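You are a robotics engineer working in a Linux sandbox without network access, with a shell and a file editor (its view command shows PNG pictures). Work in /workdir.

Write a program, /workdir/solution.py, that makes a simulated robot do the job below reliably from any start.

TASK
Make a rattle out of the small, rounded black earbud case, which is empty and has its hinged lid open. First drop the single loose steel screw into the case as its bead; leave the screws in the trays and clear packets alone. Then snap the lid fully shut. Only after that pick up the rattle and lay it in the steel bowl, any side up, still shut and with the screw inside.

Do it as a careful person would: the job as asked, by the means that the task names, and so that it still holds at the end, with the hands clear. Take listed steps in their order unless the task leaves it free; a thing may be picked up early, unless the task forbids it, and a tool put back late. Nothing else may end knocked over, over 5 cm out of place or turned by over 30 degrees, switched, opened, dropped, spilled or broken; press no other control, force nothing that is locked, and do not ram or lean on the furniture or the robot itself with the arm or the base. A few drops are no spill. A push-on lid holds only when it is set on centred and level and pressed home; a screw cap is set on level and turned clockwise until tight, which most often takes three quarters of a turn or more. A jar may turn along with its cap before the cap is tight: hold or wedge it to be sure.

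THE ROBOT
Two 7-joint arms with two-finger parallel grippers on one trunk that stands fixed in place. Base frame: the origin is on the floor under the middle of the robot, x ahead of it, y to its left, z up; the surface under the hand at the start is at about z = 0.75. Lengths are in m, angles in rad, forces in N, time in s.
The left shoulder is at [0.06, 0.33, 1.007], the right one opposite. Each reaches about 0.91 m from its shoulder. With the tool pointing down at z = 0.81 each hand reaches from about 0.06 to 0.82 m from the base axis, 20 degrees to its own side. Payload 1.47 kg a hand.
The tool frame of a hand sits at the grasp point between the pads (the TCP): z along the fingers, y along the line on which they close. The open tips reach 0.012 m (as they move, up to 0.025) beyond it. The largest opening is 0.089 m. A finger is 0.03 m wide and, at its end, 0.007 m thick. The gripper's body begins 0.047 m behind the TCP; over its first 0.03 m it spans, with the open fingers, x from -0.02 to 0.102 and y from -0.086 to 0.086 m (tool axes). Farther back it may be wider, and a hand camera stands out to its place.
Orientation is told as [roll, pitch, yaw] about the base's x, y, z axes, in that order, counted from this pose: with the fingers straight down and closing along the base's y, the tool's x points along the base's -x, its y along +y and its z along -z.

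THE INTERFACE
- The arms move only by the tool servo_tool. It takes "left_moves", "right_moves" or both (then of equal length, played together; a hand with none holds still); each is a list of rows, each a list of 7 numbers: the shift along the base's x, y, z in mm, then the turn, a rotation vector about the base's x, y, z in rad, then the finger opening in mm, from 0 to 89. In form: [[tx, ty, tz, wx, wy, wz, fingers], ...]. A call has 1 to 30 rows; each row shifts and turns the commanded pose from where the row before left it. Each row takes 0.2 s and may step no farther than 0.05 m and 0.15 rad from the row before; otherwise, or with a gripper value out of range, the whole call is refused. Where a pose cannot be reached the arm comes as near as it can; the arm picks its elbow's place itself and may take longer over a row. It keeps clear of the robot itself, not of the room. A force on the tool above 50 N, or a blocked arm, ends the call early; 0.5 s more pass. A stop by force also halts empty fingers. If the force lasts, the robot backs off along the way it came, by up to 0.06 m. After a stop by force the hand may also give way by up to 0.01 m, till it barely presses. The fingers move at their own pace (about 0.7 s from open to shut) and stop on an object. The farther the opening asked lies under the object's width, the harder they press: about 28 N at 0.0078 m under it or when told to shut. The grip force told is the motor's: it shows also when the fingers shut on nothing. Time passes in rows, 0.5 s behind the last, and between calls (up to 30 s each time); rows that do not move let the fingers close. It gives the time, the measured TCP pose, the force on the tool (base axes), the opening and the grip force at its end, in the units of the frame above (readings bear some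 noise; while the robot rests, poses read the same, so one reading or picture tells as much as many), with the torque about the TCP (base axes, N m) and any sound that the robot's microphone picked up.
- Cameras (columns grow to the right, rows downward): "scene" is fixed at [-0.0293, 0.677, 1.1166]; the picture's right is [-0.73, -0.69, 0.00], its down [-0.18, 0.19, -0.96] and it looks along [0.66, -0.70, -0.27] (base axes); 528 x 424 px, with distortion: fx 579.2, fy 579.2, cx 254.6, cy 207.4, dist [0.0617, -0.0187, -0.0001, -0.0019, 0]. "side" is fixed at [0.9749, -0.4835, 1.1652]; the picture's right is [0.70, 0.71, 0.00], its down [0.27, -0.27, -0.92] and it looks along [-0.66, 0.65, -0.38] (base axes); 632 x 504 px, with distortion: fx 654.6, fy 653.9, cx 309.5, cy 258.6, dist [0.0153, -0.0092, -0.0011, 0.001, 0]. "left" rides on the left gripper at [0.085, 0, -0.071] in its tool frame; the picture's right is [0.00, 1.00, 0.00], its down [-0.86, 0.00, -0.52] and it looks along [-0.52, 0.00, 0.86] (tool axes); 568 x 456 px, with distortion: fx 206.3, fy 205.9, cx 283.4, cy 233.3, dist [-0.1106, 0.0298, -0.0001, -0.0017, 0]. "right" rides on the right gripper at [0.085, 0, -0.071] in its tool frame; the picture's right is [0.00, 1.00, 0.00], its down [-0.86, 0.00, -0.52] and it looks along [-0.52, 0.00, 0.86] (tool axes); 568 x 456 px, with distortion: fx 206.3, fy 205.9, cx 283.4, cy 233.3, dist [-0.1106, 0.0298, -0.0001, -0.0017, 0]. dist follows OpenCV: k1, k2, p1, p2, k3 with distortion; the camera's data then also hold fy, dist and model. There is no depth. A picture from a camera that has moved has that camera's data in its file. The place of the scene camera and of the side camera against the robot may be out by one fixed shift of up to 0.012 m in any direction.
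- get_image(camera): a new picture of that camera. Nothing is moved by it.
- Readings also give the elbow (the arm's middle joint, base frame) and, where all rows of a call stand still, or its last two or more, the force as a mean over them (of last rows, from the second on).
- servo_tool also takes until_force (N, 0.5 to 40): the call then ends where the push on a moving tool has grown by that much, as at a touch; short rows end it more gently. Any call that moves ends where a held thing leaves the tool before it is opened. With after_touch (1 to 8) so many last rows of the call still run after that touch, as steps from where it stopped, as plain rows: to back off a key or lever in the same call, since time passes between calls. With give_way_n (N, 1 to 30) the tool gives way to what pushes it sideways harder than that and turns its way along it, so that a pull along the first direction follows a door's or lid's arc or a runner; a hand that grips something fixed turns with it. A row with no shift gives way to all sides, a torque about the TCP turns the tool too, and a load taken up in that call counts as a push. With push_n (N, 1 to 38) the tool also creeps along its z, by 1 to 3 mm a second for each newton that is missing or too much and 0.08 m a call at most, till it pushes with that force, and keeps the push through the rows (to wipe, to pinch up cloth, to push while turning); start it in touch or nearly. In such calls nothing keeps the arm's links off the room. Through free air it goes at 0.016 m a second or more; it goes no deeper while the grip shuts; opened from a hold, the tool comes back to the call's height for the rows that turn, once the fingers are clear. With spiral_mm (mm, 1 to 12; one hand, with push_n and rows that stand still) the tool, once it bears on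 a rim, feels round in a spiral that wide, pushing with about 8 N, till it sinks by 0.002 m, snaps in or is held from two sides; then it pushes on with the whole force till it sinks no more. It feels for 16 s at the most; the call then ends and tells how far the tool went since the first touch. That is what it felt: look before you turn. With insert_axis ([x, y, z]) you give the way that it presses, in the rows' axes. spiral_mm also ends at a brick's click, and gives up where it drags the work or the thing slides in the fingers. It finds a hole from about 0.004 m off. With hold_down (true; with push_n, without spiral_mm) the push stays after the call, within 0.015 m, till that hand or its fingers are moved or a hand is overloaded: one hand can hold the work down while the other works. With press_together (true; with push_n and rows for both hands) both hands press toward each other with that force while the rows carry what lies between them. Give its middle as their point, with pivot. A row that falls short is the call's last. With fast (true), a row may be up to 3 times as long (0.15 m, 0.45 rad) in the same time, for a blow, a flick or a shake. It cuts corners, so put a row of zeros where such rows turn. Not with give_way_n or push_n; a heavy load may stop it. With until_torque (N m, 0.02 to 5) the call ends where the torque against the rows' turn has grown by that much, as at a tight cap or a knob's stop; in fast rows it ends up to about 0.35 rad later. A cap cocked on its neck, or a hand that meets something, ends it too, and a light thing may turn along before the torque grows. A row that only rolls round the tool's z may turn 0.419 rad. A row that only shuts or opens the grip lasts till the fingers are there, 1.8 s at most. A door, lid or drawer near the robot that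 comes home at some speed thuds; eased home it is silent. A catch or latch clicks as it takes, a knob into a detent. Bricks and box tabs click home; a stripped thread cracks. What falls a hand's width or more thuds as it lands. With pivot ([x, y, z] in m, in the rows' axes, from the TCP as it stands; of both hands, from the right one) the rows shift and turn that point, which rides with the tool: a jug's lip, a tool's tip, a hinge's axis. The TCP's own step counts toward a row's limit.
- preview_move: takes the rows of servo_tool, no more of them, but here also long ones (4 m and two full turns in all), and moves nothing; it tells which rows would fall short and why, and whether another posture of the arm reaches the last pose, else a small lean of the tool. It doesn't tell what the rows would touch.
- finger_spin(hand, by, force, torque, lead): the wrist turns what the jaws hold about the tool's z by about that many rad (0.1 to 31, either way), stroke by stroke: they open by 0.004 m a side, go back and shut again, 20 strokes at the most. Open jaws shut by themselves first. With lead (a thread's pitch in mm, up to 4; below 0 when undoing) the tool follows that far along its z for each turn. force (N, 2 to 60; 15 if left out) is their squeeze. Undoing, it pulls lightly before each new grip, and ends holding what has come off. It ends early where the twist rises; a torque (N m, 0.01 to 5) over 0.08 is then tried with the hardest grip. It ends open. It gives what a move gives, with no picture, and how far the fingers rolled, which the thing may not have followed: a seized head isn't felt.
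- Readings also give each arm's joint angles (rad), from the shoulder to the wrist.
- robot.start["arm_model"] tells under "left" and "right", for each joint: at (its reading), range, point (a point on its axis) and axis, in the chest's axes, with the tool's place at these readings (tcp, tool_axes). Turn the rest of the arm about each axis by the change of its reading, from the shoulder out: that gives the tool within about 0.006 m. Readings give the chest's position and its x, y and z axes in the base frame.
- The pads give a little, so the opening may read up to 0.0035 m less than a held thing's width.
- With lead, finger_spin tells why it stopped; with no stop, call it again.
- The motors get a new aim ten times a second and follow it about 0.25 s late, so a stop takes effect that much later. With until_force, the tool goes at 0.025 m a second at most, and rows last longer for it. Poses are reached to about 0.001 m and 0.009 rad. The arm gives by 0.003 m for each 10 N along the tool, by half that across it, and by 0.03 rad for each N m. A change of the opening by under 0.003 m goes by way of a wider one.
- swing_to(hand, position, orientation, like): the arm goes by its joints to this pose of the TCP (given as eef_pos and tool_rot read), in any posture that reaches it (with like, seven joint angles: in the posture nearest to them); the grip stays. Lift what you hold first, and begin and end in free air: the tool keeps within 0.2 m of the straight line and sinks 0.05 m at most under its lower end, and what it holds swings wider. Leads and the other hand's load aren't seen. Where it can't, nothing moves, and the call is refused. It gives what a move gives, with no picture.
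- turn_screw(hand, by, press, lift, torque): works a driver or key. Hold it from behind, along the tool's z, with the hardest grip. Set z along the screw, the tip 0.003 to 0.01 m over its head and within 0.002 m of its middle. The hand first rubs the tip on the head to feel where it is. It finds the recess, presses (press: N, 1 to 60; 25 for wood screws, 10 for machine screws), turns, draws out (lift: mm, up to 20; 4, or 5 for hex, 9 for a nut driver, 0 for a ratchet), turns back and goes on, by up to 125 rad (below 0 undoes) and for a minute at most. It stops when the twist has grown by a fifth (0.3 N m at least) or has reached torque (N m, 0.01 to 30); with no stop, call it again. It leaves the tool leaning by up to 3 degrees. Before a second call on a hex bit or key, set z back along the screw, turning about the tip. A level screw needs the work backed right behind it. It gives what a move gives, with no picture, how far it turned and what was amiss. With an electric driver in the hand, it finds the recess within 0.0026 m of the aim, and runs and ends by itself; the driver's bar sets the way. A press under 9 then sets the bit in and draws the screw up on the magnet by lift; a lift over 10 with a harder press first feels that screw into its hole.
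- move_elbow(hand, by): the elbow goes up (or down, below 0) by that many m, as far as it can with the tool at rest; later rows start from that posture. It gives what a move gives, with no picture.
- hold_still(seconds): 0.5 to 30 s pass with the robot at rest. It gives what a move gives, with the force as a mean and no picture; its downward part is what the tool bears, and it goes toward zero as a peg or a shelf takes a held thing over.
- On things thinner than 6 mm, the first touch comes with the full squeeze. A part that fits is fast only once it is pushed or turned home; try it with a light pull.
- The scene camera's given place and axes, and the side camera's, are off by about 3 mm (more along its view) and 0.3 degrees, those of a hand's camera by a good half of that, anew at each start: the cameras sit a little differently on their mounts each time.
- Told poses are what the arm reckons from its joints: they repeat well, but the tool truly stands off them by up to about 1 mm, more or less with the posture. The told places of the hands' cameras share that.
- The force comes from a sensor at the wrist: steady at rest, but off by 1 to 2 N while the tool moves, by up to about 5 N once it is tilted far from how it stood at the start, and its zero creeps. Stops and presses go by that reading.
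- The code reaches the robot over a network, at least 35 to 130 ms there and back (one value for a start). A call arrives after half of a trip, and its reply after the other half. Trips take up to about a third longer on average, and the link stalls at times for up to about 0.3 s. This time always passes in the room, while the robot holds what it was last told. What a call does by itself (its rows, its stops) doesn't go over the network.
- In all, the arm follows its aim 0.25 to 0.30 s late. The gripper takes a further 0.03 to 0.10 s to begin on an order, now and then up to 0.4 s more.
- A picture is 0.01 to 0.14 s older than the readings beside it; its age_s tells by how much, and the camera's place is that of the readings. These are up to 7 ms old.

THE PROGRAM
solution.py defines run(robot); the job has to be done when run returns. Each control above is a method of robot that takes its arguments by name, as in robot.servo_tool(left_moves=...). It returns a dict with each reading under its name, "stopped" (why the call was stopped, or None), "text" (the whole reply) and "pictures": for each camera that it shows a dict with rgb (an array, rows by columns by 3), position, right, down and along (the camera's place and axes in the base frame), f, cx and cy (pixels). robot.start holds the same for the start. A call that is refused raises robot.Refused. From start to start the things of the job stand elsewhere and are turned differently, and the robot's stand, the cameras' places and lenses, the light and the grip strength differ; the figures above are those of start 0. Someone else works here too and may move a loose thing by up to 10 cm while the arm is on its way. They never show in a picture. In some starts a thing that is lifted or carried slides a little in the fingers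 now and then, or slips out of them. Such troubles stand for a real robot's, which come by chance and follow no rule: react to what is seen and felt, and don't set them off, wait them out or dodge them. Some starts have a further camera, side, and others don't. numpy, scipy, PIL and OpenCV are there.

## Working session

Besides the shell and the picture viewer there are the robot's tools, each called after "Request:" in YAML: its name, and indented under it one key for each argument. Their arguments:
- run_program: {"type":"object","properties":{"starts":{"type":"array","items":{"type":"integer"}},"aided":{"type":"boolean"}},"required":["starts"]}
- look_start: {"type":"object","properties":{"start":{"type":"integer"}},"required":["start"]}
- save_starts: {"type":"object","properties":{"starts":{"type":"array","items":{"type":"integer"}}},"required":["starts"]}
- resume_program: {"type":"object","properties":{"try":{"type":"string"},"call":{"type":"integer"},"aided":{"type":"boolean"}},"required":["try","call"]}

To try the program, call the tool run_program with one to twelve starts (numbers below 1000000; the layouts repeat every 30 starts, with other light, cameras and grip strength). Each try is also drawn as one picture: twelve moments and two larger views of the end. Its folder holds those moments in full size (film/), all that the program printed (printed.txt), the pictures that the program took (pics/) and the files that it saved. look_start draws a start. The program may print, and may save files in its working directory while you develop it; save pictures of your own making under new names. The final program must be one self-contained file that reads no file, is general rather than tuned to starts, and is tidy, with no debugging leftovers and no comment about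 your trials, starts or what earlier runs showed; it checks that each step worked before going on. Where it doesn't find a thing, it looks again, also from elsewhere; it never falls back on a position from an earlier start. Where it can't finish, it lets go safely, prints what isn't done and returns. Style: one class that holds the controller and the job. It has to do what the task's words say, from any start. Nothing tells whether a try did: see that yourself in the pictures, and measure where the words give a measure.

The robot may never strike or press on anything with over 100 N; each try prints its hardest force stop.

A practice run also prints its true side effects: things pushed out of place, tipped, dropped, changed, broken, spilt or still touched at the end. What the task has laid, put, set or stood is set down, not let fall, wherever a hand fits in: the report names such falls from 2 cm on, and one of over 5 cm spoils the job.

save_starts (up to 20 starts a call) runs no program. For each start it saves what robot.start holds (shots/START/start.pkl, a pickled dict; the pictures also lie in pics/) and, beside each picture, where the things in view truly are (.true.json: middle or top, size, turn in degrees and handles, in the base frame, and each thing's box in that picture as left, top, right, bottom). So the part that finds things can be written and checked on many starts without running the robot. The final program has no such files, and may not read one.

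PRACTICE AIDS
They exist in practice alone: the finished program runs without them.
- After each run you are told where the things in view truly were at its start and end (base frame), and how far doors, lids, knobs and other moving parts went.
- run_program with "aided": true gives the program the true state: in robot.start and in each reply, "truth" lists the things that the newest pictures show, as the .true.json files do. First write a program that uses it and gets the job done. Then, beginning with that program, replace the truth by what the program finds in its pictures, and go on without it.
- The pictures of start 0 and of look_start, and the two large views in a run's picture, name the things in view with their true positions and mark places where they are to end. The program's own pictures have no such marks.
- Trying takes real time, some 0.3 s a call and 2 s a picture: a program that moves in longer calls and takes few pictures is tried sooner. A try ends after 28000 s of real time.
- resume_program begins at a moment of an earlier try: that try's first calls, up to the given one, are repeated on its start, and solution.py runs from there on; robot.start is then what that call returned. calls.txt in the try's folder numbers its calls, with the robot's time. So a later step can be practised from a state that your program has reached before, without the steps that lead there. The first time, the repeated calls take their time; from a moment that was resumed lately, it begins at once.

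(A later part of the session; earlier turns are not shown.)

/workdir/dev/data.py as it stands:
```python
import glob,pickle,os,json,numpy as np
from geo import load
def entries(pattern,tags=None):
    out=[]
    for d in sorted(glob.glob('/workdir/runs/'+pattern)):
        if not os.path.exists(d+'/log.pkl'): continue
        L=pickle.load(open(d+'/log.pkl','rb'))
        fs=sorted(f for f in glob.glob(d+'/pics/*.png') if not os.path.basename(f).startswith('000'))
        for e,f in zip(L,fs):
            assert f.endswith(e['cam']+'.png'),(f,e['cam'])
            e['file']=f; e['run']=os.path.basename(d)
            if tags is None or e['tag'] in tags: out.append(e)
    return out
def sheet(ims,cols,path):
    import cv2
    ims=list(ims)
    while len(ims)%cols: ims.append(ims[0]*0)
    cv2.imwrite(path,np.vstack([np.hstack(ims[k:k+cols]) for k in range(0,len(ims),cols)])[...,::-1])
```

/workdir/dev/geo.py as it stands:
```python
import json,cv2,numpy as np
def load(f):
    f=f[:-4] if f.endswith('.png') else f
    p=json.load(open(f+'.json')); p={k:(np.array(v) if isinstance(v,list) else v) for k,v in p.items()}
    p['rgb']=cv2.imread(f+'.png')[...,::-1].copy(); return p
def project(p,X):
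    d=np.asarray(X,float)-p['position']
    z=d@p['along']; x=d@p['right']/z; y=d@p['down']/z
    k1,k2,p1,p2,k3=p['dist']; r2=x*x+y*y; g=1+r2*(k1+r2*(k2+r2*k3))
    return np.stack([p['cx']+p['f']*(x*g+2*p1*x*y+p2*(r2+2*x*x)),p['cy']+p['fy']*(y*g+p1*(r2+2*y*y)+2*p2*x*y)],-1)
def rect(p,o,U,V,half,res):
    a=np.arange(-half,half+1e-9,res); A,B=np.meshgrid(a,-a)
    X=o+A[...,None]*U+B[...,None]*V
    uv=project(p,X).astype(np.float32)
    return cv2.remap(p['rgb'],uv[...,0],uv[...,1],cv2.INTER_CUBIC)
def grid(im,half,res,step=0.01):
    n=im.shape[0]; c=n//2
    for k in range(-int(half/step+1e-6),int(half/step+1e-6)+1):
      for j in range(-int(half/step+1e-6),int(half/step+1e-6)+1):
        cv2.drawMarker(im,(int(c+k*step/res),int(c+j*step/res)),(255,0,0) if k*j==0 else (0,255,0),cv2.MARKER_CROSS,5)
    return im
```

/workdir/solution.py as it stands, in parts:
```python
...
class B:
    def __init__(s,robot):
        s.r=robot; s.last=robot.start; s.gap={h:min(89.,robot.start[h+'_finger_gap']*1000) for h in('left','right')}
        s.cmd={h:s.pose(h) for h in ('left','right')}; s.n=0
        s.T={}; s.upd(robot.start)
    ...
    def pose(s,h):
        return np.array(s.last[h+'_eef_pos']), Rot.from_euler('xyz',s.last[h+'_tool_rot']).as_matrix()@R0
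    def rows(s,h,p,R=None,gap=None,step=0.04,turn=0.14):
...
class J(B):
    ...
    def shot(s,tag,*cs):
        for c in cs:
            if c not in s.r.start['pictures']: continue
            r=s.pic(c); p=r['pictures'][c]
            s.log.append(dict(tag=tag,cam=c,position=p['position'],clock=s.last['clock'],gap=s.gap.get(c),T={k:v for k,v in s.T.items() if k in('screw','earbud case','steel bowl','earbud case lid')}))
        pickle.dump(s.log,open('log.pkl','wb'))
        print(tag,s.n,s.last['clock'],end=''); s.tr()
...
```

View /workdir/pics/m.png

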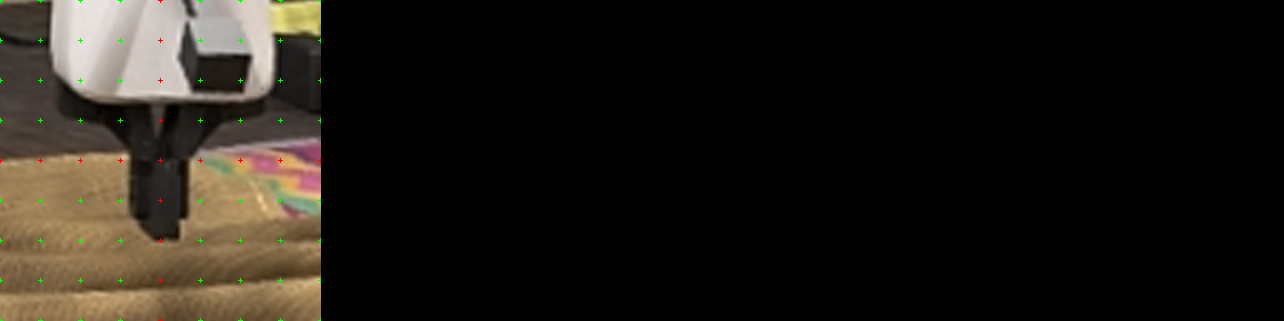

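```bash
cd /workdir && cat > final.py <<'E'
"""Makes a rattle: drops the loose screw into the earbud case, shuts its lid and lays it in the bowl.

Things are found with the hand cameras. Pictures are resampled into top views, in which the outlines
of the case and the bowl and the bright bar of the screw are matched. Every step begins with a fresh
look from straight above, which also checks the step before it.

Lengths are in m and angles in rad, except where a name or a docstring says mm. The case's own axes
are u, along its hinge, and v, toward its hinge. The fingers always point straight down.
"""
import math
from types import SimpleNamespace

import cv2
import numpy as np
from scipy import ndimage
from scipy.spatial.transform import Rotation

# Heights.
TABLE = 0.75
CASE_TOP = TABLE + 0.017
SHUT_TOP = CASE_TOP + 0.010
OPEN_LID_TOP = CASE_TOP + 0.042
BOWL_RIM = TABLE + 0.046
CARRY_HEIGHT = TABLE + 0.105
SURVEY_HEIGHT = TABLE + 0.18
PARK_HEIGHT = TABLE + 0.25

# The robot.
SIDE = {"left": 1, "right": -1}
SHOULDER = {hand: np.array([0.06, 0.33 * side]) for hand, side in SIDE.items()}
PARK = {hand: np.array([0.36, 0.42 * side]) for hand, side in SIDE.items()}
REACH = 0.71
EASY_REACH = 0.66
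FINGERTIP = 0.025
CAMERA_OFFSET = 0.085
MAX_ROWS = 30

# The wells of the case, from its middle.
WELL_U = 0.0108
WELLS_HALF = np.array([0.0200, 0.0140])

# The scores from which a match is worth a close look, and from which a close look is believed.
LIKELY = {"case": 0.40, "bowl": 0.35, "screw": 2.5}
SURE = {"case": 0.60, "bowl": 0.42, "screw": 5.0}

# Where the cameras look from to see the whole bench, and from where they look again, lower down.
SURVEY_SPOTS = [(0.47, 0.17), (0.63, 0.17), (0.63, -0.15), (0.47, -0.15)]
SECOND_SPOTS = [(x, y) for y in (-0.36, -0.18, 0.0, 0.18, 0.36) for x in (0.40, 0.53, 0.66)]

MAX_STEPS = 16


class RattleJob:
    """The arm controller, the vision and the steps of the job."""

    def __init__(self, robot):
        self.robot = robot
        self.reading = robot.start
        self.hand = None
        self.opening_mm = {hand: 0.0 for hand in SIDE}
        self.camera_error = {}
        self.place = {}
        self.empty_case = None
        self.screw_inside = False
        self.lid_home = False
        self.in_bowl = False

        body = self.outline(-27.5, 27, 20, 8, 19)
        wells = [self.outline(-18.7, -3, 12.7, 2, 2), self.outline(3, 18.7, 12.7, 2, 2)]
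        lid_edge = self.edge_points([(-18, 35.3), (18, 35.3)])
        self.open_shape = [(CASE_TOP, np.vstack([body, *wells])), (OPEN_LID_TOP, lid_edge)]
        self.shut_shape = [(CASE_TOP + 0.002, self.outline(-28, 28, 21, 8, 20))]
        self.bowl_shape = [(BOWL_RIM, self.outline(-59.5, 59.5, 59.5, 59.5, 59.5))]

    # ------------------------------------------------------------------ the job

    def run(self):
        try:
            self.prepare_arms()
            self.survey()
            self.work()
        except (RuntimeError, self.robot.Refused) as trouble:
            print(f"Stopped: {trouble}.")
        try:
            self.clear_hands()
        except (RuntimeError, self.robot.Refused) as trouble:
            print(f"The hands could not be cleared: {trouble}.")
        steps = {"the screw is not in the case": self.screw_inside,
                 "the lid is not shut": self.lid_home,
                 "the rattle is not in the bowl": self.in_bowl}
        undone = [text for text, done in steps.items() if not done]
        print(f"Not done: {'; '.join(undone)}." if undone else "The rattle lies shut in the bowl.")

    def work(self):
        """Looks at the case and takes the step that its state calls for, until the job is done."""
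        for _ in range(MAX_STEPS):
            case = self.find("case")
            if case.open:
                self.lid_home = False
                screw = self.screw_on_case(case)
                self.screw_inside = screw is not None and screw.inside
                if self.screw_inside:
                    self.shut_lid(case)
                else:
                    self.load_screw(case, screw)
            elif not self.screw_inside:
                raise RuntimeError("the case is shut without the screw")
            elif not self.lid_home:
                self.shut_lid(case)
            elif self.lies_in_bowl(case):
                self.in_bowl = True
                return
            else:
                self.carry_rattle()
        raise RuntimeError("too many steps had to be repeated")

    def load_screw(self, case, screw):
        """Picks the screw up, from the bench or from the case's rim, and drops it into a well."""
        screw = screw or self.find_for_trip("screw", case.xy)
        relay = self.relay_spot(screw.xy, case.xy)
        if not self.pick_screw(screw):
            print("The screw was not gripped.")
        elif relay is not None:
            self.put_down("screw", relay)
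        else:
            self.drop_screw(case)

    def pick_screw(self, screw):
        self.move(screw.xy, CARRY_HEIGHT, self.yaw_along(screw.xy, screw.turn), opening_mm=20)
        self.move(screw.xy, screw.ground + FINGERTIP + 0.04)
        touched = self.touch_down(screw.xy, screw.ground + FINGERTIP, force=2)
        self.move(screw.xy, touched + 0.0005)
        self.grip(0)
        self.rise()
        return self.holding()

    def drop_screw(self, case):
        """Carries the screw to the case and lets it go just over the well at the case's flat end."""
        case = self.find_in_passing("case", self.yaw_along(case.xy, case.turn + math.pi / 2))
        if case is not None and case.open and self.reaches(self.hand, case.xy):
            self.empty_case = case
            well = case.xy - WELL_U * self.heading(case.turn)
            self.move(well, CARRY_HEIGHT, self.yaw_along(well, case.turn + math.pi / 2))
            if self.holding():
                self.move(well, CASE_TOP + FINGERTIP + 0.018)
                self.move(well, CASE_TOP + FINGERTIP + 0.004, step=0.004, until_force=2)
                self.grip(13)
                self.rise()
                return
        self.abandon_carry("screw")

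    def shut_lid(self, case):
        """Sweeps the lid over from behind with shut fingers, then feels that it lies flat."""
        v = self.heading(case.turn + math.pi / 2)
        level = CASE_TOP + FINGERTIP
        behind = case.xy + 0.055 * v
        self.move(behind, CARRY_HEIGHT, self.yaw_along(case.xy, case.turn), opening_mm=0)
        self.move(behind, level + 0.030, step=0.005, until_force=3)
        for ahead, height in ((0.010, 0.030), (0.002, 0.028), (-0.002, 0.020)):
            self.move(case.xy + ahead * v, level + height, step=0.005)
        touched = self.touch_down(case.xy - 0.002 * v, SHUT_TOP + FINGERTIP, force=2.5)
        self.lid_home = abs(touched - SHUT_TOP - FINGERTIP) < 0.005
        self.rise()

    def carry_rattle(self):
        """Takes the shut case across its width and lays it on the bottom of the bowl."""
        bowl = self.find("bowl")
        case = self.find_for_trip("case", bowl.xy)
        if case.open:
            return
        relay = self.relay_spot(case.xy, bowl.xy)
        if not self.pick_case(case):
            print("The case was not gripped.")
        elif relay is not None:
            self.put_down("case", relay)
        else:
            self.lay_in_bowl(bowl)

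    def pick_case(self, case):
        middle = case.xy - 0.002 * self.heading(case.turn)
        height = TABLE + FINGERTIP + 0.004
        self.move(middle, CARRY_HEIGHT, self.yaw_along(middle, case.turn), opening_mm=66)
        self.move(middle, height + 0.035)
        if not self.move(middle, height, step=0.005, until_force=4):
            if self.position()[2] > height + 0.008:
                self.rise()
                return False
            self.move(middle, self.position()[2] + 0.004)
        self.grip(0)
        self.rise()
        return self.holding()

    def lay_in_bowl(self, bowl):
        back = self.position()[:2] - bowl.xy
        bowl = self.find_in_passing("bowl", self.yaw_near(bowl.xy, math.atan2(back[1], back[0])))
        if bowl is not None and self.reaches(self.hand, bowl.xy):
            self.move(bowl.xy, CARRY_HEIGHT)
            if self.holding():
                self.move(bowl.xy, BOWL_RIM + FINGERTIP + 0.015)
                self.touch_down(bowl.xy, TABLE + FINGERTIP + 0.010, force=2.5)
                self.let_go("case")
                return
        self.abandon_carry("case")

    def lies_in_bowl(self, case):
        bowls = self.detect("bowl", case.picture, case.xy, 0.035)
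        return bool(bowls) and bowls[0].score > SURE["bowl"]

    def put_down(self, thing, xy):
        """Sets what the hand holds down on the bench."""
        self.move(xy, CARRY_HEIGHT)
        if self.holding():
            self.touch_down(xy, TABLE + FINGERTIP, force=2)
        self.let_go(thing)

    def let_go(self, thing):
        self.place[thing] = self.position()[:2]
        self.grip(self.gap() * 1000 + 8)
        self.rise()

    def abandon_carry(self, thing):
        """Notes where the thing slipped out; if it is still held, sets it down where it came from."""
        if self.holding():
            self.put_down(thing, self.place[thing])
        else:
            print(f"The {thing} slipped out of the fingers.")
            self.place[thing] = self.position()[:2]

    def relay_spot(self, start, goal):
        """None if the hand reaches the goal; else the barest spot on the way that both hands reach."""
        if self.reaches(self.hand, goal):
            return None
        way = [xy for xy in np.linspace(start, goal, 40)
               if all(self.reaches(hand, xy, REACH - 0.02) for hand in SIDE)]
        if not way:
            raise RuntimeError("the things lie too far apart to be reached")
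        picture = self.look(way[len(way) // 2], height=SURVEY_HEIGHT)
        self.move(self.position()[:2], CARRY_HEIGHT)
        return min(way, key=lambda xy: self.top_view(picture, xy, TABLE, 0.045, 0.002)[0].std((0, 1)).sum())

    # ---------------------------------------------------------------- searching

    def survey(self):
        """Looks over the whole bench and keeps the likeliest place of each thing."""
        best = dict(LIKELY)
        for spot in map(np.array, SURVEY_SPOTS):
            self.use(self.nearer_hand(spot))
            picture = self.look(spot, height=SURVEY_HEIGHT)
            for thing in best:
                for guess in self.guesses(thing, picture, spot)[:1]:
                    if guess.score > best[thing]:
                        best[thing], self.place[thing] = guess.score, guess.xy

    def find(self, thing):
        """Sights a thing from straight above: at its last place, else around that, else anywhere."""
        views = [(spot, SURVEY_HEIGHT) for spot in SURVEY_SPOTS]
        again = [(spot, CARRY_HEIGHT + 0.02) for spot in SECOND_SPOTS]
        if thing in self.place:
            last = self.place[thing]
            found = self.examine(thing, last)
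            if found:
                return found
            for group in (views, again):
                group.sort(key=lambda view: np.linalg.norm(view[0] - last))
            views.insert(0, (last, SURVEY_HEIGHT - 0.02))
        for group in (views, again):
            tried = []
            for spot, height in group:
                if not self.use_hand_at(spot):
                    continue
                for guess in self.guesses(thing, self.look(spot, height=height), spot):
                    if all(np.linalg.norm(guess.xy - xy) > 0.015 for xy in tried):
                        tried.append(guess.xy)
                        found = self.examine(thing, guess.xy)
                        if found:
                            return found
        raise RuntimeError(f"the {thing} was not found")

    def find_for_trip(self, thing, goal):
        """Sights a thing with the hand that is best placed to take it to the goal."""
        found = self.find(thing)
        able = [hand for hand in SIDE if self.reaches(hand, found.xy)]
        if not able:
            raise RuntimeError(f"the {thing} is out of reach")
        stretch = {hand: max(np.linalg.norm(xy - SHOULDER[hand]) for xy in (found.xy, goal)) for hand in able}
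        best = min(able, key=stretch.get)
        if best != self.hand and stretch.get(self.hand, math.inf) > EASY_REACH:
            self.use(best)
            found = self.find(thing)
        return found

    def find_in_passing(self, thing, yaw):
        """Sights the goal of a carry near its last place; None if it is gone or the load is lost."""
        last = self.place[thing]
        spots = [last + 0.07 * ahead * self.heading(yaw) for ahead in (0, -1, 1)]
        for spot in spots:
            for _ in range(3):
                picture = self.look(spot, yaw)
                if not self.holding():
                    return None
                found = self.sighting(thing, picture, spot)
                if found and np.linalg.norm(found.xy - spot) < 0.015:
                    self.place[thing] = found.xy
                    return found
                guesses = [found] if found else self.guesses(thing, picture, spot)
                if not guesses or np.linalg.norm(guesses[0].xy - last) > 0.13:
                    break
                spot = guesses[0].xy
        return None

    def examine(self, thing, xy):
        """Centres a camera over what seems to be the thing; None if that is something else."""
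        if not self.use_hand_at(xy):
            return None
        for _ in range(4):
            found = self.sighting(thing, self.look(xy), xy)
            if found is None:
                return None
            centred = np.linalg.norm(found.xy - xy) < 0.010
            xy = found.xy
            if centred and self.hand not in self.camera_error:
                found = self.calibrate(thing, found)
            if centred and found:
                self.place[thing] = found.xy
                return found
        return None

    def calibrate(self, thing, first):
        """Measures the hand camera's offset, which turns with the tool, by a second, turned look."""
        yaw = first.picture["yaw"] + math.radians(105) * SIDE[self.hand]
        second = self.sighting(thing, self.look(first.xy, yaw), first.xy)
        if second is None:
            return None
        turned = np.exp(1j * first.picture["yaw"]) - np.exp(1j * second.picture["yaw"])
        error = complex(*(first.xy - second.xy)) / turned
        if abs(error) > 0.006:
            return None
        self.camera_error[self.hand] = error
        return self.sighting(thing, self.corrected(second.picture), second.xy)

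    def look(self, xy, yaw=None, height=CARRY_HEIGHT):
        """Takes a picture with the working hand's camera straight above a spot."""
        if yaw is None:
            yaw = self.bearing(xy) + math.pi
        self.move(xy + CAMERA_OFFSET * self.heading(yaw), height, yaw)
        picture = dict(self.robot.get_image(camera=self.hand)["pictures"][self.hand])
        picture["yaw"] = self.reading[self.hand + "_tool_rot"][2]
        return self.corrected(picture)

    def corrected(self, picture):
        error = self.camera_error.get(self.hand, 0j) * np.exp(1j * picture["yaw"])
        return dict(picture, position=np.array(picture["position"]) - [error.real, error.imag, 0])

    # ------------------------------------------------------------------- vision

    def guesses(self, thing, picture, centre):
        """The few places in a whole picture where the thing may be, the likeliest first."""
        found = self.detect(thing, picture, np.asarray(centre), (0.2, 0.3))
        return [guess for guess in found if guess.score > LIKELY[thing]][:3]

    def sighting(self, thing, picture, centre):
        """The thing's exact pose, if a close picture shows it near the given centre."""
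        found = self.detect(thing, picture, centre, 0.04)
        if not found:
            return None
        best = found[0]
        if thing == "screw":
            best = self.find_screws(picture, best.xy, 0.004, 0.0005, 5)[0]
            best.ground = TABLE
        elif thing == "case":
            opened, shut = (self.refine(picture, shape, best.xy) for shape in (self.open_shape, self.shut_shape))
            best = opened if opened.score > SURE["case"] else shut
            best.open = best is opened
        best.picture = picture
        return best if best.score > SURE[thing] else None

    def detect(self, thing, picture, centre, half):
        """Rough poses of the thing within half of the centre, the best match first."""
        if thing == "screw":
            return self.find_screws(picture, centre, half, 0.001, 10)
        if thing == "bowl":
            return self.find_shapes(picture, self.bowl_shape, centre, half, 0.001, [0.0])
        turns = np.radians(np.arange(0, 360, 7.5))
        found = self.find_shapes(picture, self.open_shape[:1], centre, half, 0.00125, turns)
        if self.screw_inside:
            found += self.find_shapes(picture, self.shut_shape, centre, half, 0.00125, turns)
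        return sorted(found, key=lambda guess: -guess.score)

    def refine(self, picture, shape, xy):
        best = SimpleNamespace(xy=xy, turn=0.0, score=0.0)
        for half, step, degrees in ((0.012, 0.001, range(0, 360, 6)), (0.003, 0.0005, range(-6, 7))):
            found = self.find_shapes(picture, shape, best.xy, half, step, best.turn + np.radians(degrees))
            best = found[0] if found else best
        return best

    def screw_on_case(self, case):
        """The screw, where it lies in or on the open case: what is brighter than in the empty case."""
        self.empty_case = self.empty_case or case
        step, half = 0.0004, np.array([0.030, 0.022])
        now, before = (self.top_view(seen.picture, seen.xy, CASE_TOP, half, step, seen.turn)[0][..., 2]
                       for seen in (case, self.empty_case))
        before = before + np.median(now - before)
        if abs(math.remainder(case.turn - self.empty_case.turn, math.tau)) > 0.15:
            middle, pitch = now.shape[1] // 2, round(2 * WELL_U / step)
            wells = np.s_[:, middle - pitch:middle + pitch]
            before[wells] = np.maximum(before[wells], np.roll(now[wells], pitch, axis=1))
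        labels, count = ndimage.label(now - cv2.dilate(before, np.ones((5, 5), np.uint8)) > 0.4)
        if count == 0:
            return None
        largest = np.argmax(np.bincount(labels[labels > 0]))
        points = np.argwhere(labels == largest)[:, ::-1] * step - half
        if len(points) * step ** 2 < 10e-6:
            return None
        u, v = points.mean(0)
        axis = np.linalg.svd(points - (u, v), full_matrices=False)[2][0]
        return SimpleNamespace(
            xy=case.xy + u * self.heading(case.turn) + v * self.heading(case.turn + math.pi / 2),
            turn=case.turn + math.atan2(axis[1], axis[0]), ground=CASE_TOP,
            inside=bool(np.all(abs(points) < WELLS_HALF)))

    def find_screws(self, picture, centre, half, step, degrees):
        """Bars of a screw's size that are brighter than all around them, on a plain ground."""
        mm = 0.001 / step
        margin = round(30 * mm)
        view, seen = self.top_view(picture, centre, TABLE + 0.003, np.add(half, margin * step), step)
        blue = view[..., 2].copy()
        soft = cv2.GaussianBlur(blue, (0, 0), 0.8 * mm)
        y, x = np.mgrid[-margin:margin + 1, -margin:margin + 1] / mm
        near = np.s_[margin // 2:-(margin // 2), margin // 2:-(margin // 2)]
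        turns, contrasts = np.radians(np.arange(0, 180, degrees)), []
        for turn in turns:
            along = (x * math.cos(turn) + y * math.sin(turn))[near]
            across = (y * math.cos(turn) - x * math.sin(turn))[near]
            ring = abs(np.hypot(np.maximum(abs(along) - 8.5, 0), across) - 5.5) < 0.7 / mm
            around = cv2.dilate(soft, np.uint8(ring))
            kernels = [np.exp(-((along - offset) / 2.8) ** 4 - across ** 2) for offset in (-6, 0, 6)]
            thirds = [cv2.filter2D(blue, -1, kernel / kernel.sum()) - around for kernel in kernels]
            least = np.min(thirds, 0)
            contrasts.append(np.minimum((least + np.mean(thirds, 0)) / 2, 3 * least))
        levels = np.uint8(np.clip((soft - 3) * 95, 0, 255))
        detail = cv2.absdiff(levels, cv2.medianBlur(levels, 2 * round(6 * mm) + 1)) / 95
        ground = (np.hypot(x, y) > 12) & (np.hypot(x, y) < 28)
        roughness = cv2.filter2D(detail, -1, ground / ground.sum())
        seen = cv2.erode(np.uint8(seen), np.ones((round(18 * mm),) * 2, np.uint8))
        scores = np.array(contrasts) * seen / (roughness + 0.02)
        return self.peaks(scores[:, margin:-margin, margin:-margin], turns, centre, step)

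    def find_shapes(self, picture, shape, centre, half, step, turns):
        """Poses at which the picture's edges run along a shape: a list of (height, edge points)."""
        margin = round(max(abs(edge[:, 0]).max() for _, edge in shape) / step) + 1
        count = sum(len(edge) for _, edge in shape)
        scores = 0
        for height, edge in shape:
            view, seen = self.top_view(picture, centre, height, np.add(half, margin * step), step)
            field = self.edge_field(view, step) * seen[..., None]
            layers = []
            for turn in turns:
                cells = np.round(edge[:, 0] * np.exp(1j * turn) / step) + margin * (1 + 1j)
                kernel = np.zeros((2 * margin + 1,) * 2, complex)
                np.add.at(kernel, (cells.imag.astype(int), cells.real.astype(int)), edge[:, 1] * np.exp(2j * turn))
                kernel = np.float32(np.dstack([kernel.real, kernel.imag])) / count
                layers.append(cv2.matchTemplate(field, kernel, cv2.TM_CCORR))
            scores = scores + np.array(layers)
        return self.peaks(scores, turns, centre, step)

    @staticmethod
    def peaks(scores, turns, centre, step):
        """The best separate poses in a stack of score maps, one map for each turn."""
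        best = scores.max(0)
        cells = np.argwhere(best == ndimage.maximum_filter(best, 2 * round(0.015 / step) + 1))
        cells = cells[np.argsort(-best[tuple(cells.T)])[:5]]
        middle = (np.array(best.shape) - 1) / 2
        return [SimpleNamespace(xy=centre + step * (cell - middle)[::-1], score=float(best[tuple(cell)]),
                                turn=float(turns[scores[:, cell[0], cell[1]].argmax()])) for cell in cells]

    @staticmethod
    def edge_field(view, step):
        """Edge normals as vectors of twice their angle, of length near 1 where the edge is distinct."""
        smooth = cv2.GaussianBlur(view, (0, 0), max(0.6, 0.0006 / step))
        slope = (cv2.Sobel(smooth, -1, 1, 0) + 1j * cv2.Sobel(smooth, -1, 0, 1)) * (0.001 / step / 8)
        field = (slope ** 2).mean(2)
        field /= abs(field) + 0.025 ** 2
        return cv2.GaussianBlur(np.float32(np.dstack([field.real, field.imag])), (0, 0), 0.8)

    @classmethod
    def top_view(cls, picture, centre, height, half, step, turn=0.0):
        """A picture's log brightness resampled on a level grid, and the cells that it shows."""
        columns, rows = np.round(np.broadcast_to(half, 2) / step).astype(int)
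        v, u = np.mgrid[-rows:rows + 1, -columns:columns + 1] * step
        xy = centre + u[..., None] * cls.heading(turn) + v[..., None] * cls.heading(turn + math.pi / 2)
        rays = np.dstack([xy, np.full_like(u, height)]) - picture["position"]
        depth = np.maximum(rays @ picture["along"], 0.001)
        a, b = rays @ picture["right"] / depth, rays @ picture["down"] / depth
        k1, k2, p1, p2, k3 = picture["dist"]
        r2 = np.minimum(a * a + b * b, 9.0)
        radial = 1 + r2 * (k1 + r2 * (k2 + r2 * k3))
        column = picture["cx"] + picture["f"] * (a * radial + 2 * p1 * a * b + p2 * (r2 + 2 * a * a))
        row = picture["cy"] + picture["fy"] * (b * radial + p1 * (r2 + 2 * b * b) + 2 * p2 * a * b)
        rgb = np.float32(picture["rgb"])
        view = cv2.remap(rgb, np.float32(column), np.float32(row), cv2.INTER_CUBIC, borderMode=cv2.BORDER_REPLICATE)
        clear_of_fingers = b < 0.07
        seen = (column > 1) & (column < rgb.shape[1] - 2) & (row > 1) & clear_of_fingers
        return np.log(np.maximum(view, 0) + 20), seen

    @classmethod
    def outline(cls, u_low, u_high, half_v, radius_low, radius_high):
        """The edge points of a rounded rectangle, given in mm with a corner radius for each end."""
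        corners = [(u_high - radius_high, half_v - radius_high, radius_high),
                   (u_low + radius_low, half_v - radius_low, radius_low),
                   (u_low + radius_low, radius_low - half_v, radius_low),
                   (u_high - radius_high, radius_high - half_v, radius_high)]
        path = [(u, v) + radius * cls.heading(angle) for quarter, (u, v, radius) in enumerate(corners)
                for angle in np.linspace(quarter, quarter + 1, 9) * math.pi / 2]
        return cls.edge_points(path + path[:1])

    @staticmethod
    def edge_points(path_mm):
        """Even points along a path: rows of their place and their squared normal, as complex numbers."""
        corners = np.array(path_mm) @ [1, 1j]
        lengths = np.r_[0, np.cumsum(abs(np.diff(corners)))]
        points = np.interp(np.arange(0, lengths[-1], 0.5), lengths, corners)
        tangents = np.diff(points)
        return np.c_[(points[1:] + points[:-1]) / 2000, -(tangents / abs(tangents)) ** 2]

    # ------------------------------------------------------------------- motion

    def prepare_arms(self):
        """Parks both arms with the elbow up and the wrist in the middle of its range."""
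        for hand, side in SIDE.items():
            self.hand = hand
            bearing = self.bearing(PARK[hand])
            self.reading = self.robot.swing_to(
                hand=hand, position=[*map(float, PARK[hand]), PARK_HEIGHT],
                orientation=[0.0, 0.0, math.remainder(bearing + math.pi, math.tau)],
                like=[-side * bearing, 0.0, 0.0, 2.0, 0.0, 1.3, 0.0])
        self.hand = None

    def use(self, hand):
        """Makes this the working hand; the other one is parked out of its way."""
        if self.hand not in (None, hand):
            self.park()
        self.hand = hand

    def use_hand_at(self, xy):
        """Keeps the working hand if it reaches the spot, else changes; False if neither can look there."""
        if not self.reaches(self.hand, xy):
            self.use(self.nearer_hand(xy))
        return self.reaches(self.hand, xy, REACH + CAMERA_OFFSET)

    def park(self):
        self.move(self.position()[:2], max(self.position()[2], SURVEY_HEIGHT - 0.03))
        self.move(PARK[self.hand], PARK_HEIGHT, self.bearing(PARK[self.hand]) + math.pi)

    def clear_hands(self):
        if self.hand is None:
            return
        if self.holding():
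            thing = "case" if self.screw_inside else "screw"
            self.rise()
            self.put_down(thing, self.place[thing])
        self.park()

    def move(self, xy, height, yaw=None, opening_mm=None, step=0.035, **guard):
        """Moves the working hand in a straight line; False if a stop ended the move early."""
        if opening_mm is not None:
            self.opening_mm[self.hand] = opening_mm
        while True:
            start = self.position()
            roll, pitch, start_yaw = self.reading[self.hand + "_tool_rot"]
            shift = np.array([*xy, height]) - start
            turn = 0.0
            if yaw is not None:
                turn = self.unwound(xy, yaw) - self.unwound(start[:2], start_yaw)
            count = max(1, math.ceil(np.linalg.norm(shift) / step), math.ceil(abs(turn) / 0.13))
            rows = np.tile([*shift / count * 1000, 0, 0, turn / count, self.opening_mm[self.hand]],
                           (min(count, MAX_ROWS), 1))
            lean = Rotation.from_euler("z", start_yaw).apply([roll, pitch, 0])
            rows[0, 3:5] = np.clip(-lean[:2], -0.04, 0.04)
            self.reading = self.robot.servo_tool(**{self.hand + "_moves": rows.tolist()}, **guard)
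            if self.reading["stopped"]:
                return False
            if count <= MAX_ROWS or np.linalg.norm(self.position() - start) < 0.001:
                return True

    def touch_down(self, xy, expected, force):
        """Sinks until the hand or its load touches, and gives the height; an early touch is felt twice."""
        for _ in range(2):
            self.move(xy, expected - 0.010, step=0.003, until_force=force)
            if self.position()[2] < expected + 0.005:
                break
        return self.position()[2]

    def rise(self):
        xy = self.position()[:2]
        if not self.move(xy, CARRY_HEIGHT, step=0.015):
            self.move(xy, CARRY_HEIGHT)

    def grip(self, opening_mm):
        self.opening_mm[self.hand] = opening_mm
        row = [0.0] * 6 + [float(opening_mm)]
        self.reading = self.robot.servo_tool(**{self.hand + "_moves": [row]})

    def holding(self):
        lost = "left the tool" in (self.reading["stopped"] or "")
        return self.opening_mm[self.hand] == 0 and self.gap() > 0.001 and not lost

    def gap(self):
        return self.reading[self.hand + "_finger_gap"]

    def position(self):
        return np.array(self.reading[self.hand + "_eef_pos"])

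    def bearing(self, xy):
        """The direction from the working hand's shoulder to a spot."""
        x, y = xy - SHOULDER[self.hand]
        return math.atan2(y, x)

    def unwound(self, xy, yaw):
        """A yaw, counted the way the wrist turns: within one turn from the bearing."""
        return self.bearing(xy) + (yaw - self.bearing(xy)) % math.tau

    def yaw_along(self, xy, axis):
        """Of the two yaws that set the fingers' width along an axis, the easier one for the wrist."""
        easiest = self.bearing(xy) + math.pi
        return easiest + math.remainder(axis - easiest, math.pi)

    def yaw_near(self, xy, wish):
        """The yaw nearest to the wished one that keeps the wrist well within its range."""
        easiest = self.bearing(xy) + math.pi
        return easiest + float(np.clip(math.remainder(wish - easiest, math.tau), -1.9, 1.9))

    @staticmethod
    def reaches(hand, xy, reach=REACH):
        return np.linalg.norm(xy - SHOULDER[hand]) <= reach

    @staticmethod
    def nearer_hand(xy):
        return "left" if xy[1] > 0 else "right"

    @staticmethod
    def heading(angle):
        return np.array([math.cos(angle), math.sin(angle)])


def run(robot):
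    RattleJob(robot).run()
E
cat > dev/hook.py <<'E'


# ---- dev hooks
import pickle as _pk, time as _time, builtins as _b
_log=open('log.txt','w'); _L=[]
def _p(*a): _b.print(*a,file=_log,flush=True)
def print(*a): _b.print(*a); _p('PRINT',*a)
_N={'case':'earbud case','screw':'screw','bowl':'steel bowl'}
class _Proxy:
    def __init__(s,r): s._r=r; s.start=r.start; s.Refused=r.Refused; s.n=0; s.T={}; s.job=None; s._u(r.start)
    def _u(s,r):
        for t in r.get('truth',[]) or []: s.T[t['name']]=t
    def __getattr__(s,name):
        f=getattr(s._r,name)
        def call(**k):
            r=f(**k); s.n+=1; s._u(r); h=s.job.hand
            import inspect
            who='>'.join(x.function for x in inspect.stack(0)[1:5][::-1] if x.function not in('run','w','work'))
            if name=='get_image':
                _L.append(dict(tag=who,cam=k['camera'],n=s.n,T={q:s.T[q] for q in s.T if q in(*_N.values(),'earbud case lid')})); _pk.dump(_L,open('log.pkl','wb')); _p(s.n,'PIC',who)
            elif h+'_eef_pos' in r:
                extra=[l[:110] for l in r['text'].split('\n') if not l.startswith(('clock','left_','right_','chest','left joints','right joints','truth'))]
                _p(s.n,'%.1f'%r['clock'],h[0],who,r[h+'_eef_pos'],r[h+'_tool_rot'],'F',r[h+'_wrist_force'],'gap',r[h+'_finger_gap'],'J',np.round(r[h+'_joint angles'],1).tolist(),extra or '')
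            return r
        return call
class _Dev(RattleJob):
    def sighting(s,thing,picture,centre):
        f=super().sighting(thing,picture,centre); t=s.robot.T.get(_N[thing])
        if f is None: _p('   SIGHT',thing,None,np.round(centre,3),t and t['centre'])
        else: _p('   SIGHT',thing,np.round(f.xy,4),'%.0f'%math.degrees(f.turn),'score %.2f'%f.score,getattr(f,'open',''),*(['ERR',np.round(1000*(f.xy-t['centre'][:2]),1),'%.0f'%((math.degrees(f.turn)-t['yaw']+90)%180-90)] if t else []))
        return f
    def guesses(s,thing,picture,centre):
        g=super().guesses(thing,picture,centre); t=s.robot.T.get(_N[thing])
        _p('   GUESS',thing,[(np.round(q.xy,3).tolist(),round(q.score,2)) for q in g],t and t['centre']); return g
    def screw_on_case(s,case):
        f=super().screw_on_case(case); t=s.robot.T.get('screw'); _p('   ONCASE',f,t and t['centre'],s.camera_error); return f
_JOB=_Dev
def run(robot):
    r=_Proxy(robot); r.job=_JOB(r); r.job.run()
E
cat > dev/build.sh <<'E'
#!/bin/sh
cd /workdir; cat final.py dev/hook.py "$@" > solution.py; python -m py_compile solution.py && echo built
E
chmod +x dev/build.sh; dev/build.sh
cat > dev/t6.py <<'E'
import sys,time; sys.path.insert(0,'dev'); sys.path.insert(0,'.')
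from data import *; from geo import load; from final import *
J=RattleJob(SimpleNamespace(start={})); J.screw_inside=True
for e in entries('006_start2',['survey','case_b','screw_over','dropped','shut','bowl_over','final']):
    if e['cam']=='scene': continue
    p=load(e['file']); t0=time.time(); T=e['T']
    if e['tag']=='survey':
        for th in LIKELY: print(th,J.guesses(th,p,(0.5,0.0)),time.time()-t0)
        continue
    th,n={'screw_over':('screw','screw'),'bowl_over':('bowl','steel bowl')}.get(e['tag'],('case','earbud case'))
    f=J.sighting(th,p,np.array(T[n]['centre'][:2])+0.005)
    print(e['tag'],f.xy,np.degrees(f.turn),f.score,T[n]['centre'],T[n]['yaw'],time.time()-t0)
    if th=='case': print(J.screw_on_case(f) if f.open else J.lies_in_bowl(f))
E
python dev/t6.py
```

```text
built
case [namespace(xy=array([ 0.54375, -0.1075 ]), score=0.6119288802146912, turn=2.4870941840919194), namespace(xy=array([ 0.5525 , -0.11875]), score=0.5477927327156067, turn=5.497787143782138), namespace(xy=array([ 0.4925 , -0.11625]), score=0.42229923605918884, turn=4.843288674284264)] 1.8747601509094238
bowl [namespace(xy=array([0.483, 0.218]), score=0.7234182953834534, turn=0.0)] 1.980719804763794
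screw [namespace(xy=array([0.381, 0.028]), score=19.839136365318744, turn=0.17453292519943295)] 2.9185848236083984
case [namespace(xy=array([ 0.545 , -0.1175]), score=0.7499986886978149, turn=5.6286868376817125), namespace(xy=array([ 0.5475 , -0.11625]), score=0.7067025899887085, turn=5.497787143782138), namespace(xy=array([0.47625, 0.1725 ]), score=0.43711408972740173, turn=0.0)] 1.761808156967163
bowl [] 1.8573827743530273
screw [namespace(xy=array([0.379, 0.028]), score=16.805818200828963, turn=0.3490658503988659)] 2.8269572257995605
case_b [ 0.55025 -0.1175 ] 317.0 0.8436911702156067 [0.549, -0.117, 0.76] -42.0 0.47654294967651367
None
screw_over [0.3795 0.03  ] 20.0 19.41102245238945 [0.379, 0.029, 0.752] 18.0 0.30415868759155273
dropped [ 0.55025 -0.1175 ] 317.0 0.8281221985816956 [0.549, -0.117, 0.76] -42.0 0.5025482177734375
namespace(xy=array([ 0.54560291, -0.11179166]), turn=7.267058543812159, ground=0.767, inside=True)
shut [ 0.55225 -0.11675] 319.0 0.8889644145965576 [0.551, -0.117, 0.76] -42.0 0.528735876083374
False
bowl_over [0.483 0.221] 0.0 0.6551738977432251 [0.482, 0.218, 0.773] -146.0 0.01056814193725586
final [0.48    0.21975] 275.0 0.8189724087715149 [0.482, 0.216, 0.764] -85.0 0.5690732002258301
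True
```

```bash
cd /workdir && wc -l final.py solution.py && dev/build.sh
```

```text
  646 final.py
  685 solution.py
 1331 total
built
```

Request:
run_program:
  starts: [16]
  aided: true

```text
start 16: the program ran to its end; ended at 124 s after 70 calls; force stops 0; side effects: none; picture: runs/007_start16/film.png
truly, at the start (base frame, m): screw middle [0.614, -0.022, 0.752], turned -7.0 degrees; earbud case middle [0.599, -0.117, 0.76], turned -42.0 degrees; earbud case lid middle [0.62, -0.094, 0.789], turned to 100.0 degrees (shut 0.0, open 100.0); steel bowl middle [0.621, 0.185, 0.773], turned -72.0 degrees; blanking plate middle [0.654, 0.024, 0.768], turned 180.0 degrees; blanking plate middle [0.718, 0.035, 0.782], turned -97.0 degrees; blanking plate middle [0.703, 0.027, 0.766], turned 37.0 degrees; blanking plate middle [0.706, 0.0, 0.765], turned -180.0 degrees; jute sacking middle [0.724, -0.344, 0.76], its own corners [[0.522, -0.115, 0.753], [0.619, -0.646, 0.752], [0.949, -0.586, 0.754], [0.846, -0.077, 0.754]], 70% lying open; green bottle cap middle [0.691, -0.038, 0.762], turned -90.0 degrees; black phone middle [0.699, -0.149, 0.759], turned -71.0 degrees; blanking plate middle [0.742, 0.039, 0.764], turned -97.0 degrees; fennel sachet middle [0.705, -0.039, 0.754], its own corners [[0.664, -0.004, 0.754], [0.664, -0.074, 0.754], [0.745, -0.074, 0.754], [0.745, -0.004, 0.754]], 100% lying open; blanking plate middle [0.776, 0.011, 0.774], turned 152.0 degrees; socket insert middle [0.771, 0.022, 0.76], turned 7.0 degrees
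truly, at the end (base frame, m): screw middle [0.559, 0.235, 0.765], turned -150.0 degrees; earbud case middle [0.557, 0.243, 0.764], turned 97.0 degrees; earbud case lid middle [0.558, 0.243, 0.778], turned to -0.0 degrees (shut 0.0, open 100.0); steel bowl middle [0.557, 0.241, 0.773], turned -74.0 degrees; jute sacking middle [0.724, -0.344, 0.76], its own corners [[0.521, -0.113, 0.753], [0.619, -0.646, 0.752], [0.949, -0.586, 0.754], [0.846, -0.077, 0.754]], 70% lying open
truly, parts that move: earbud case lid turns from 0 (shut) to 100 (open) degrees: 100 at the start, -0 to 100 on the way, -0 at the end; piano switch rocker turns from 0 (shut) to 10 (open) degrees: 0 at the start, 0 to 0 on the way, 0 at the end
The rattle lies shut in the bowl.
```

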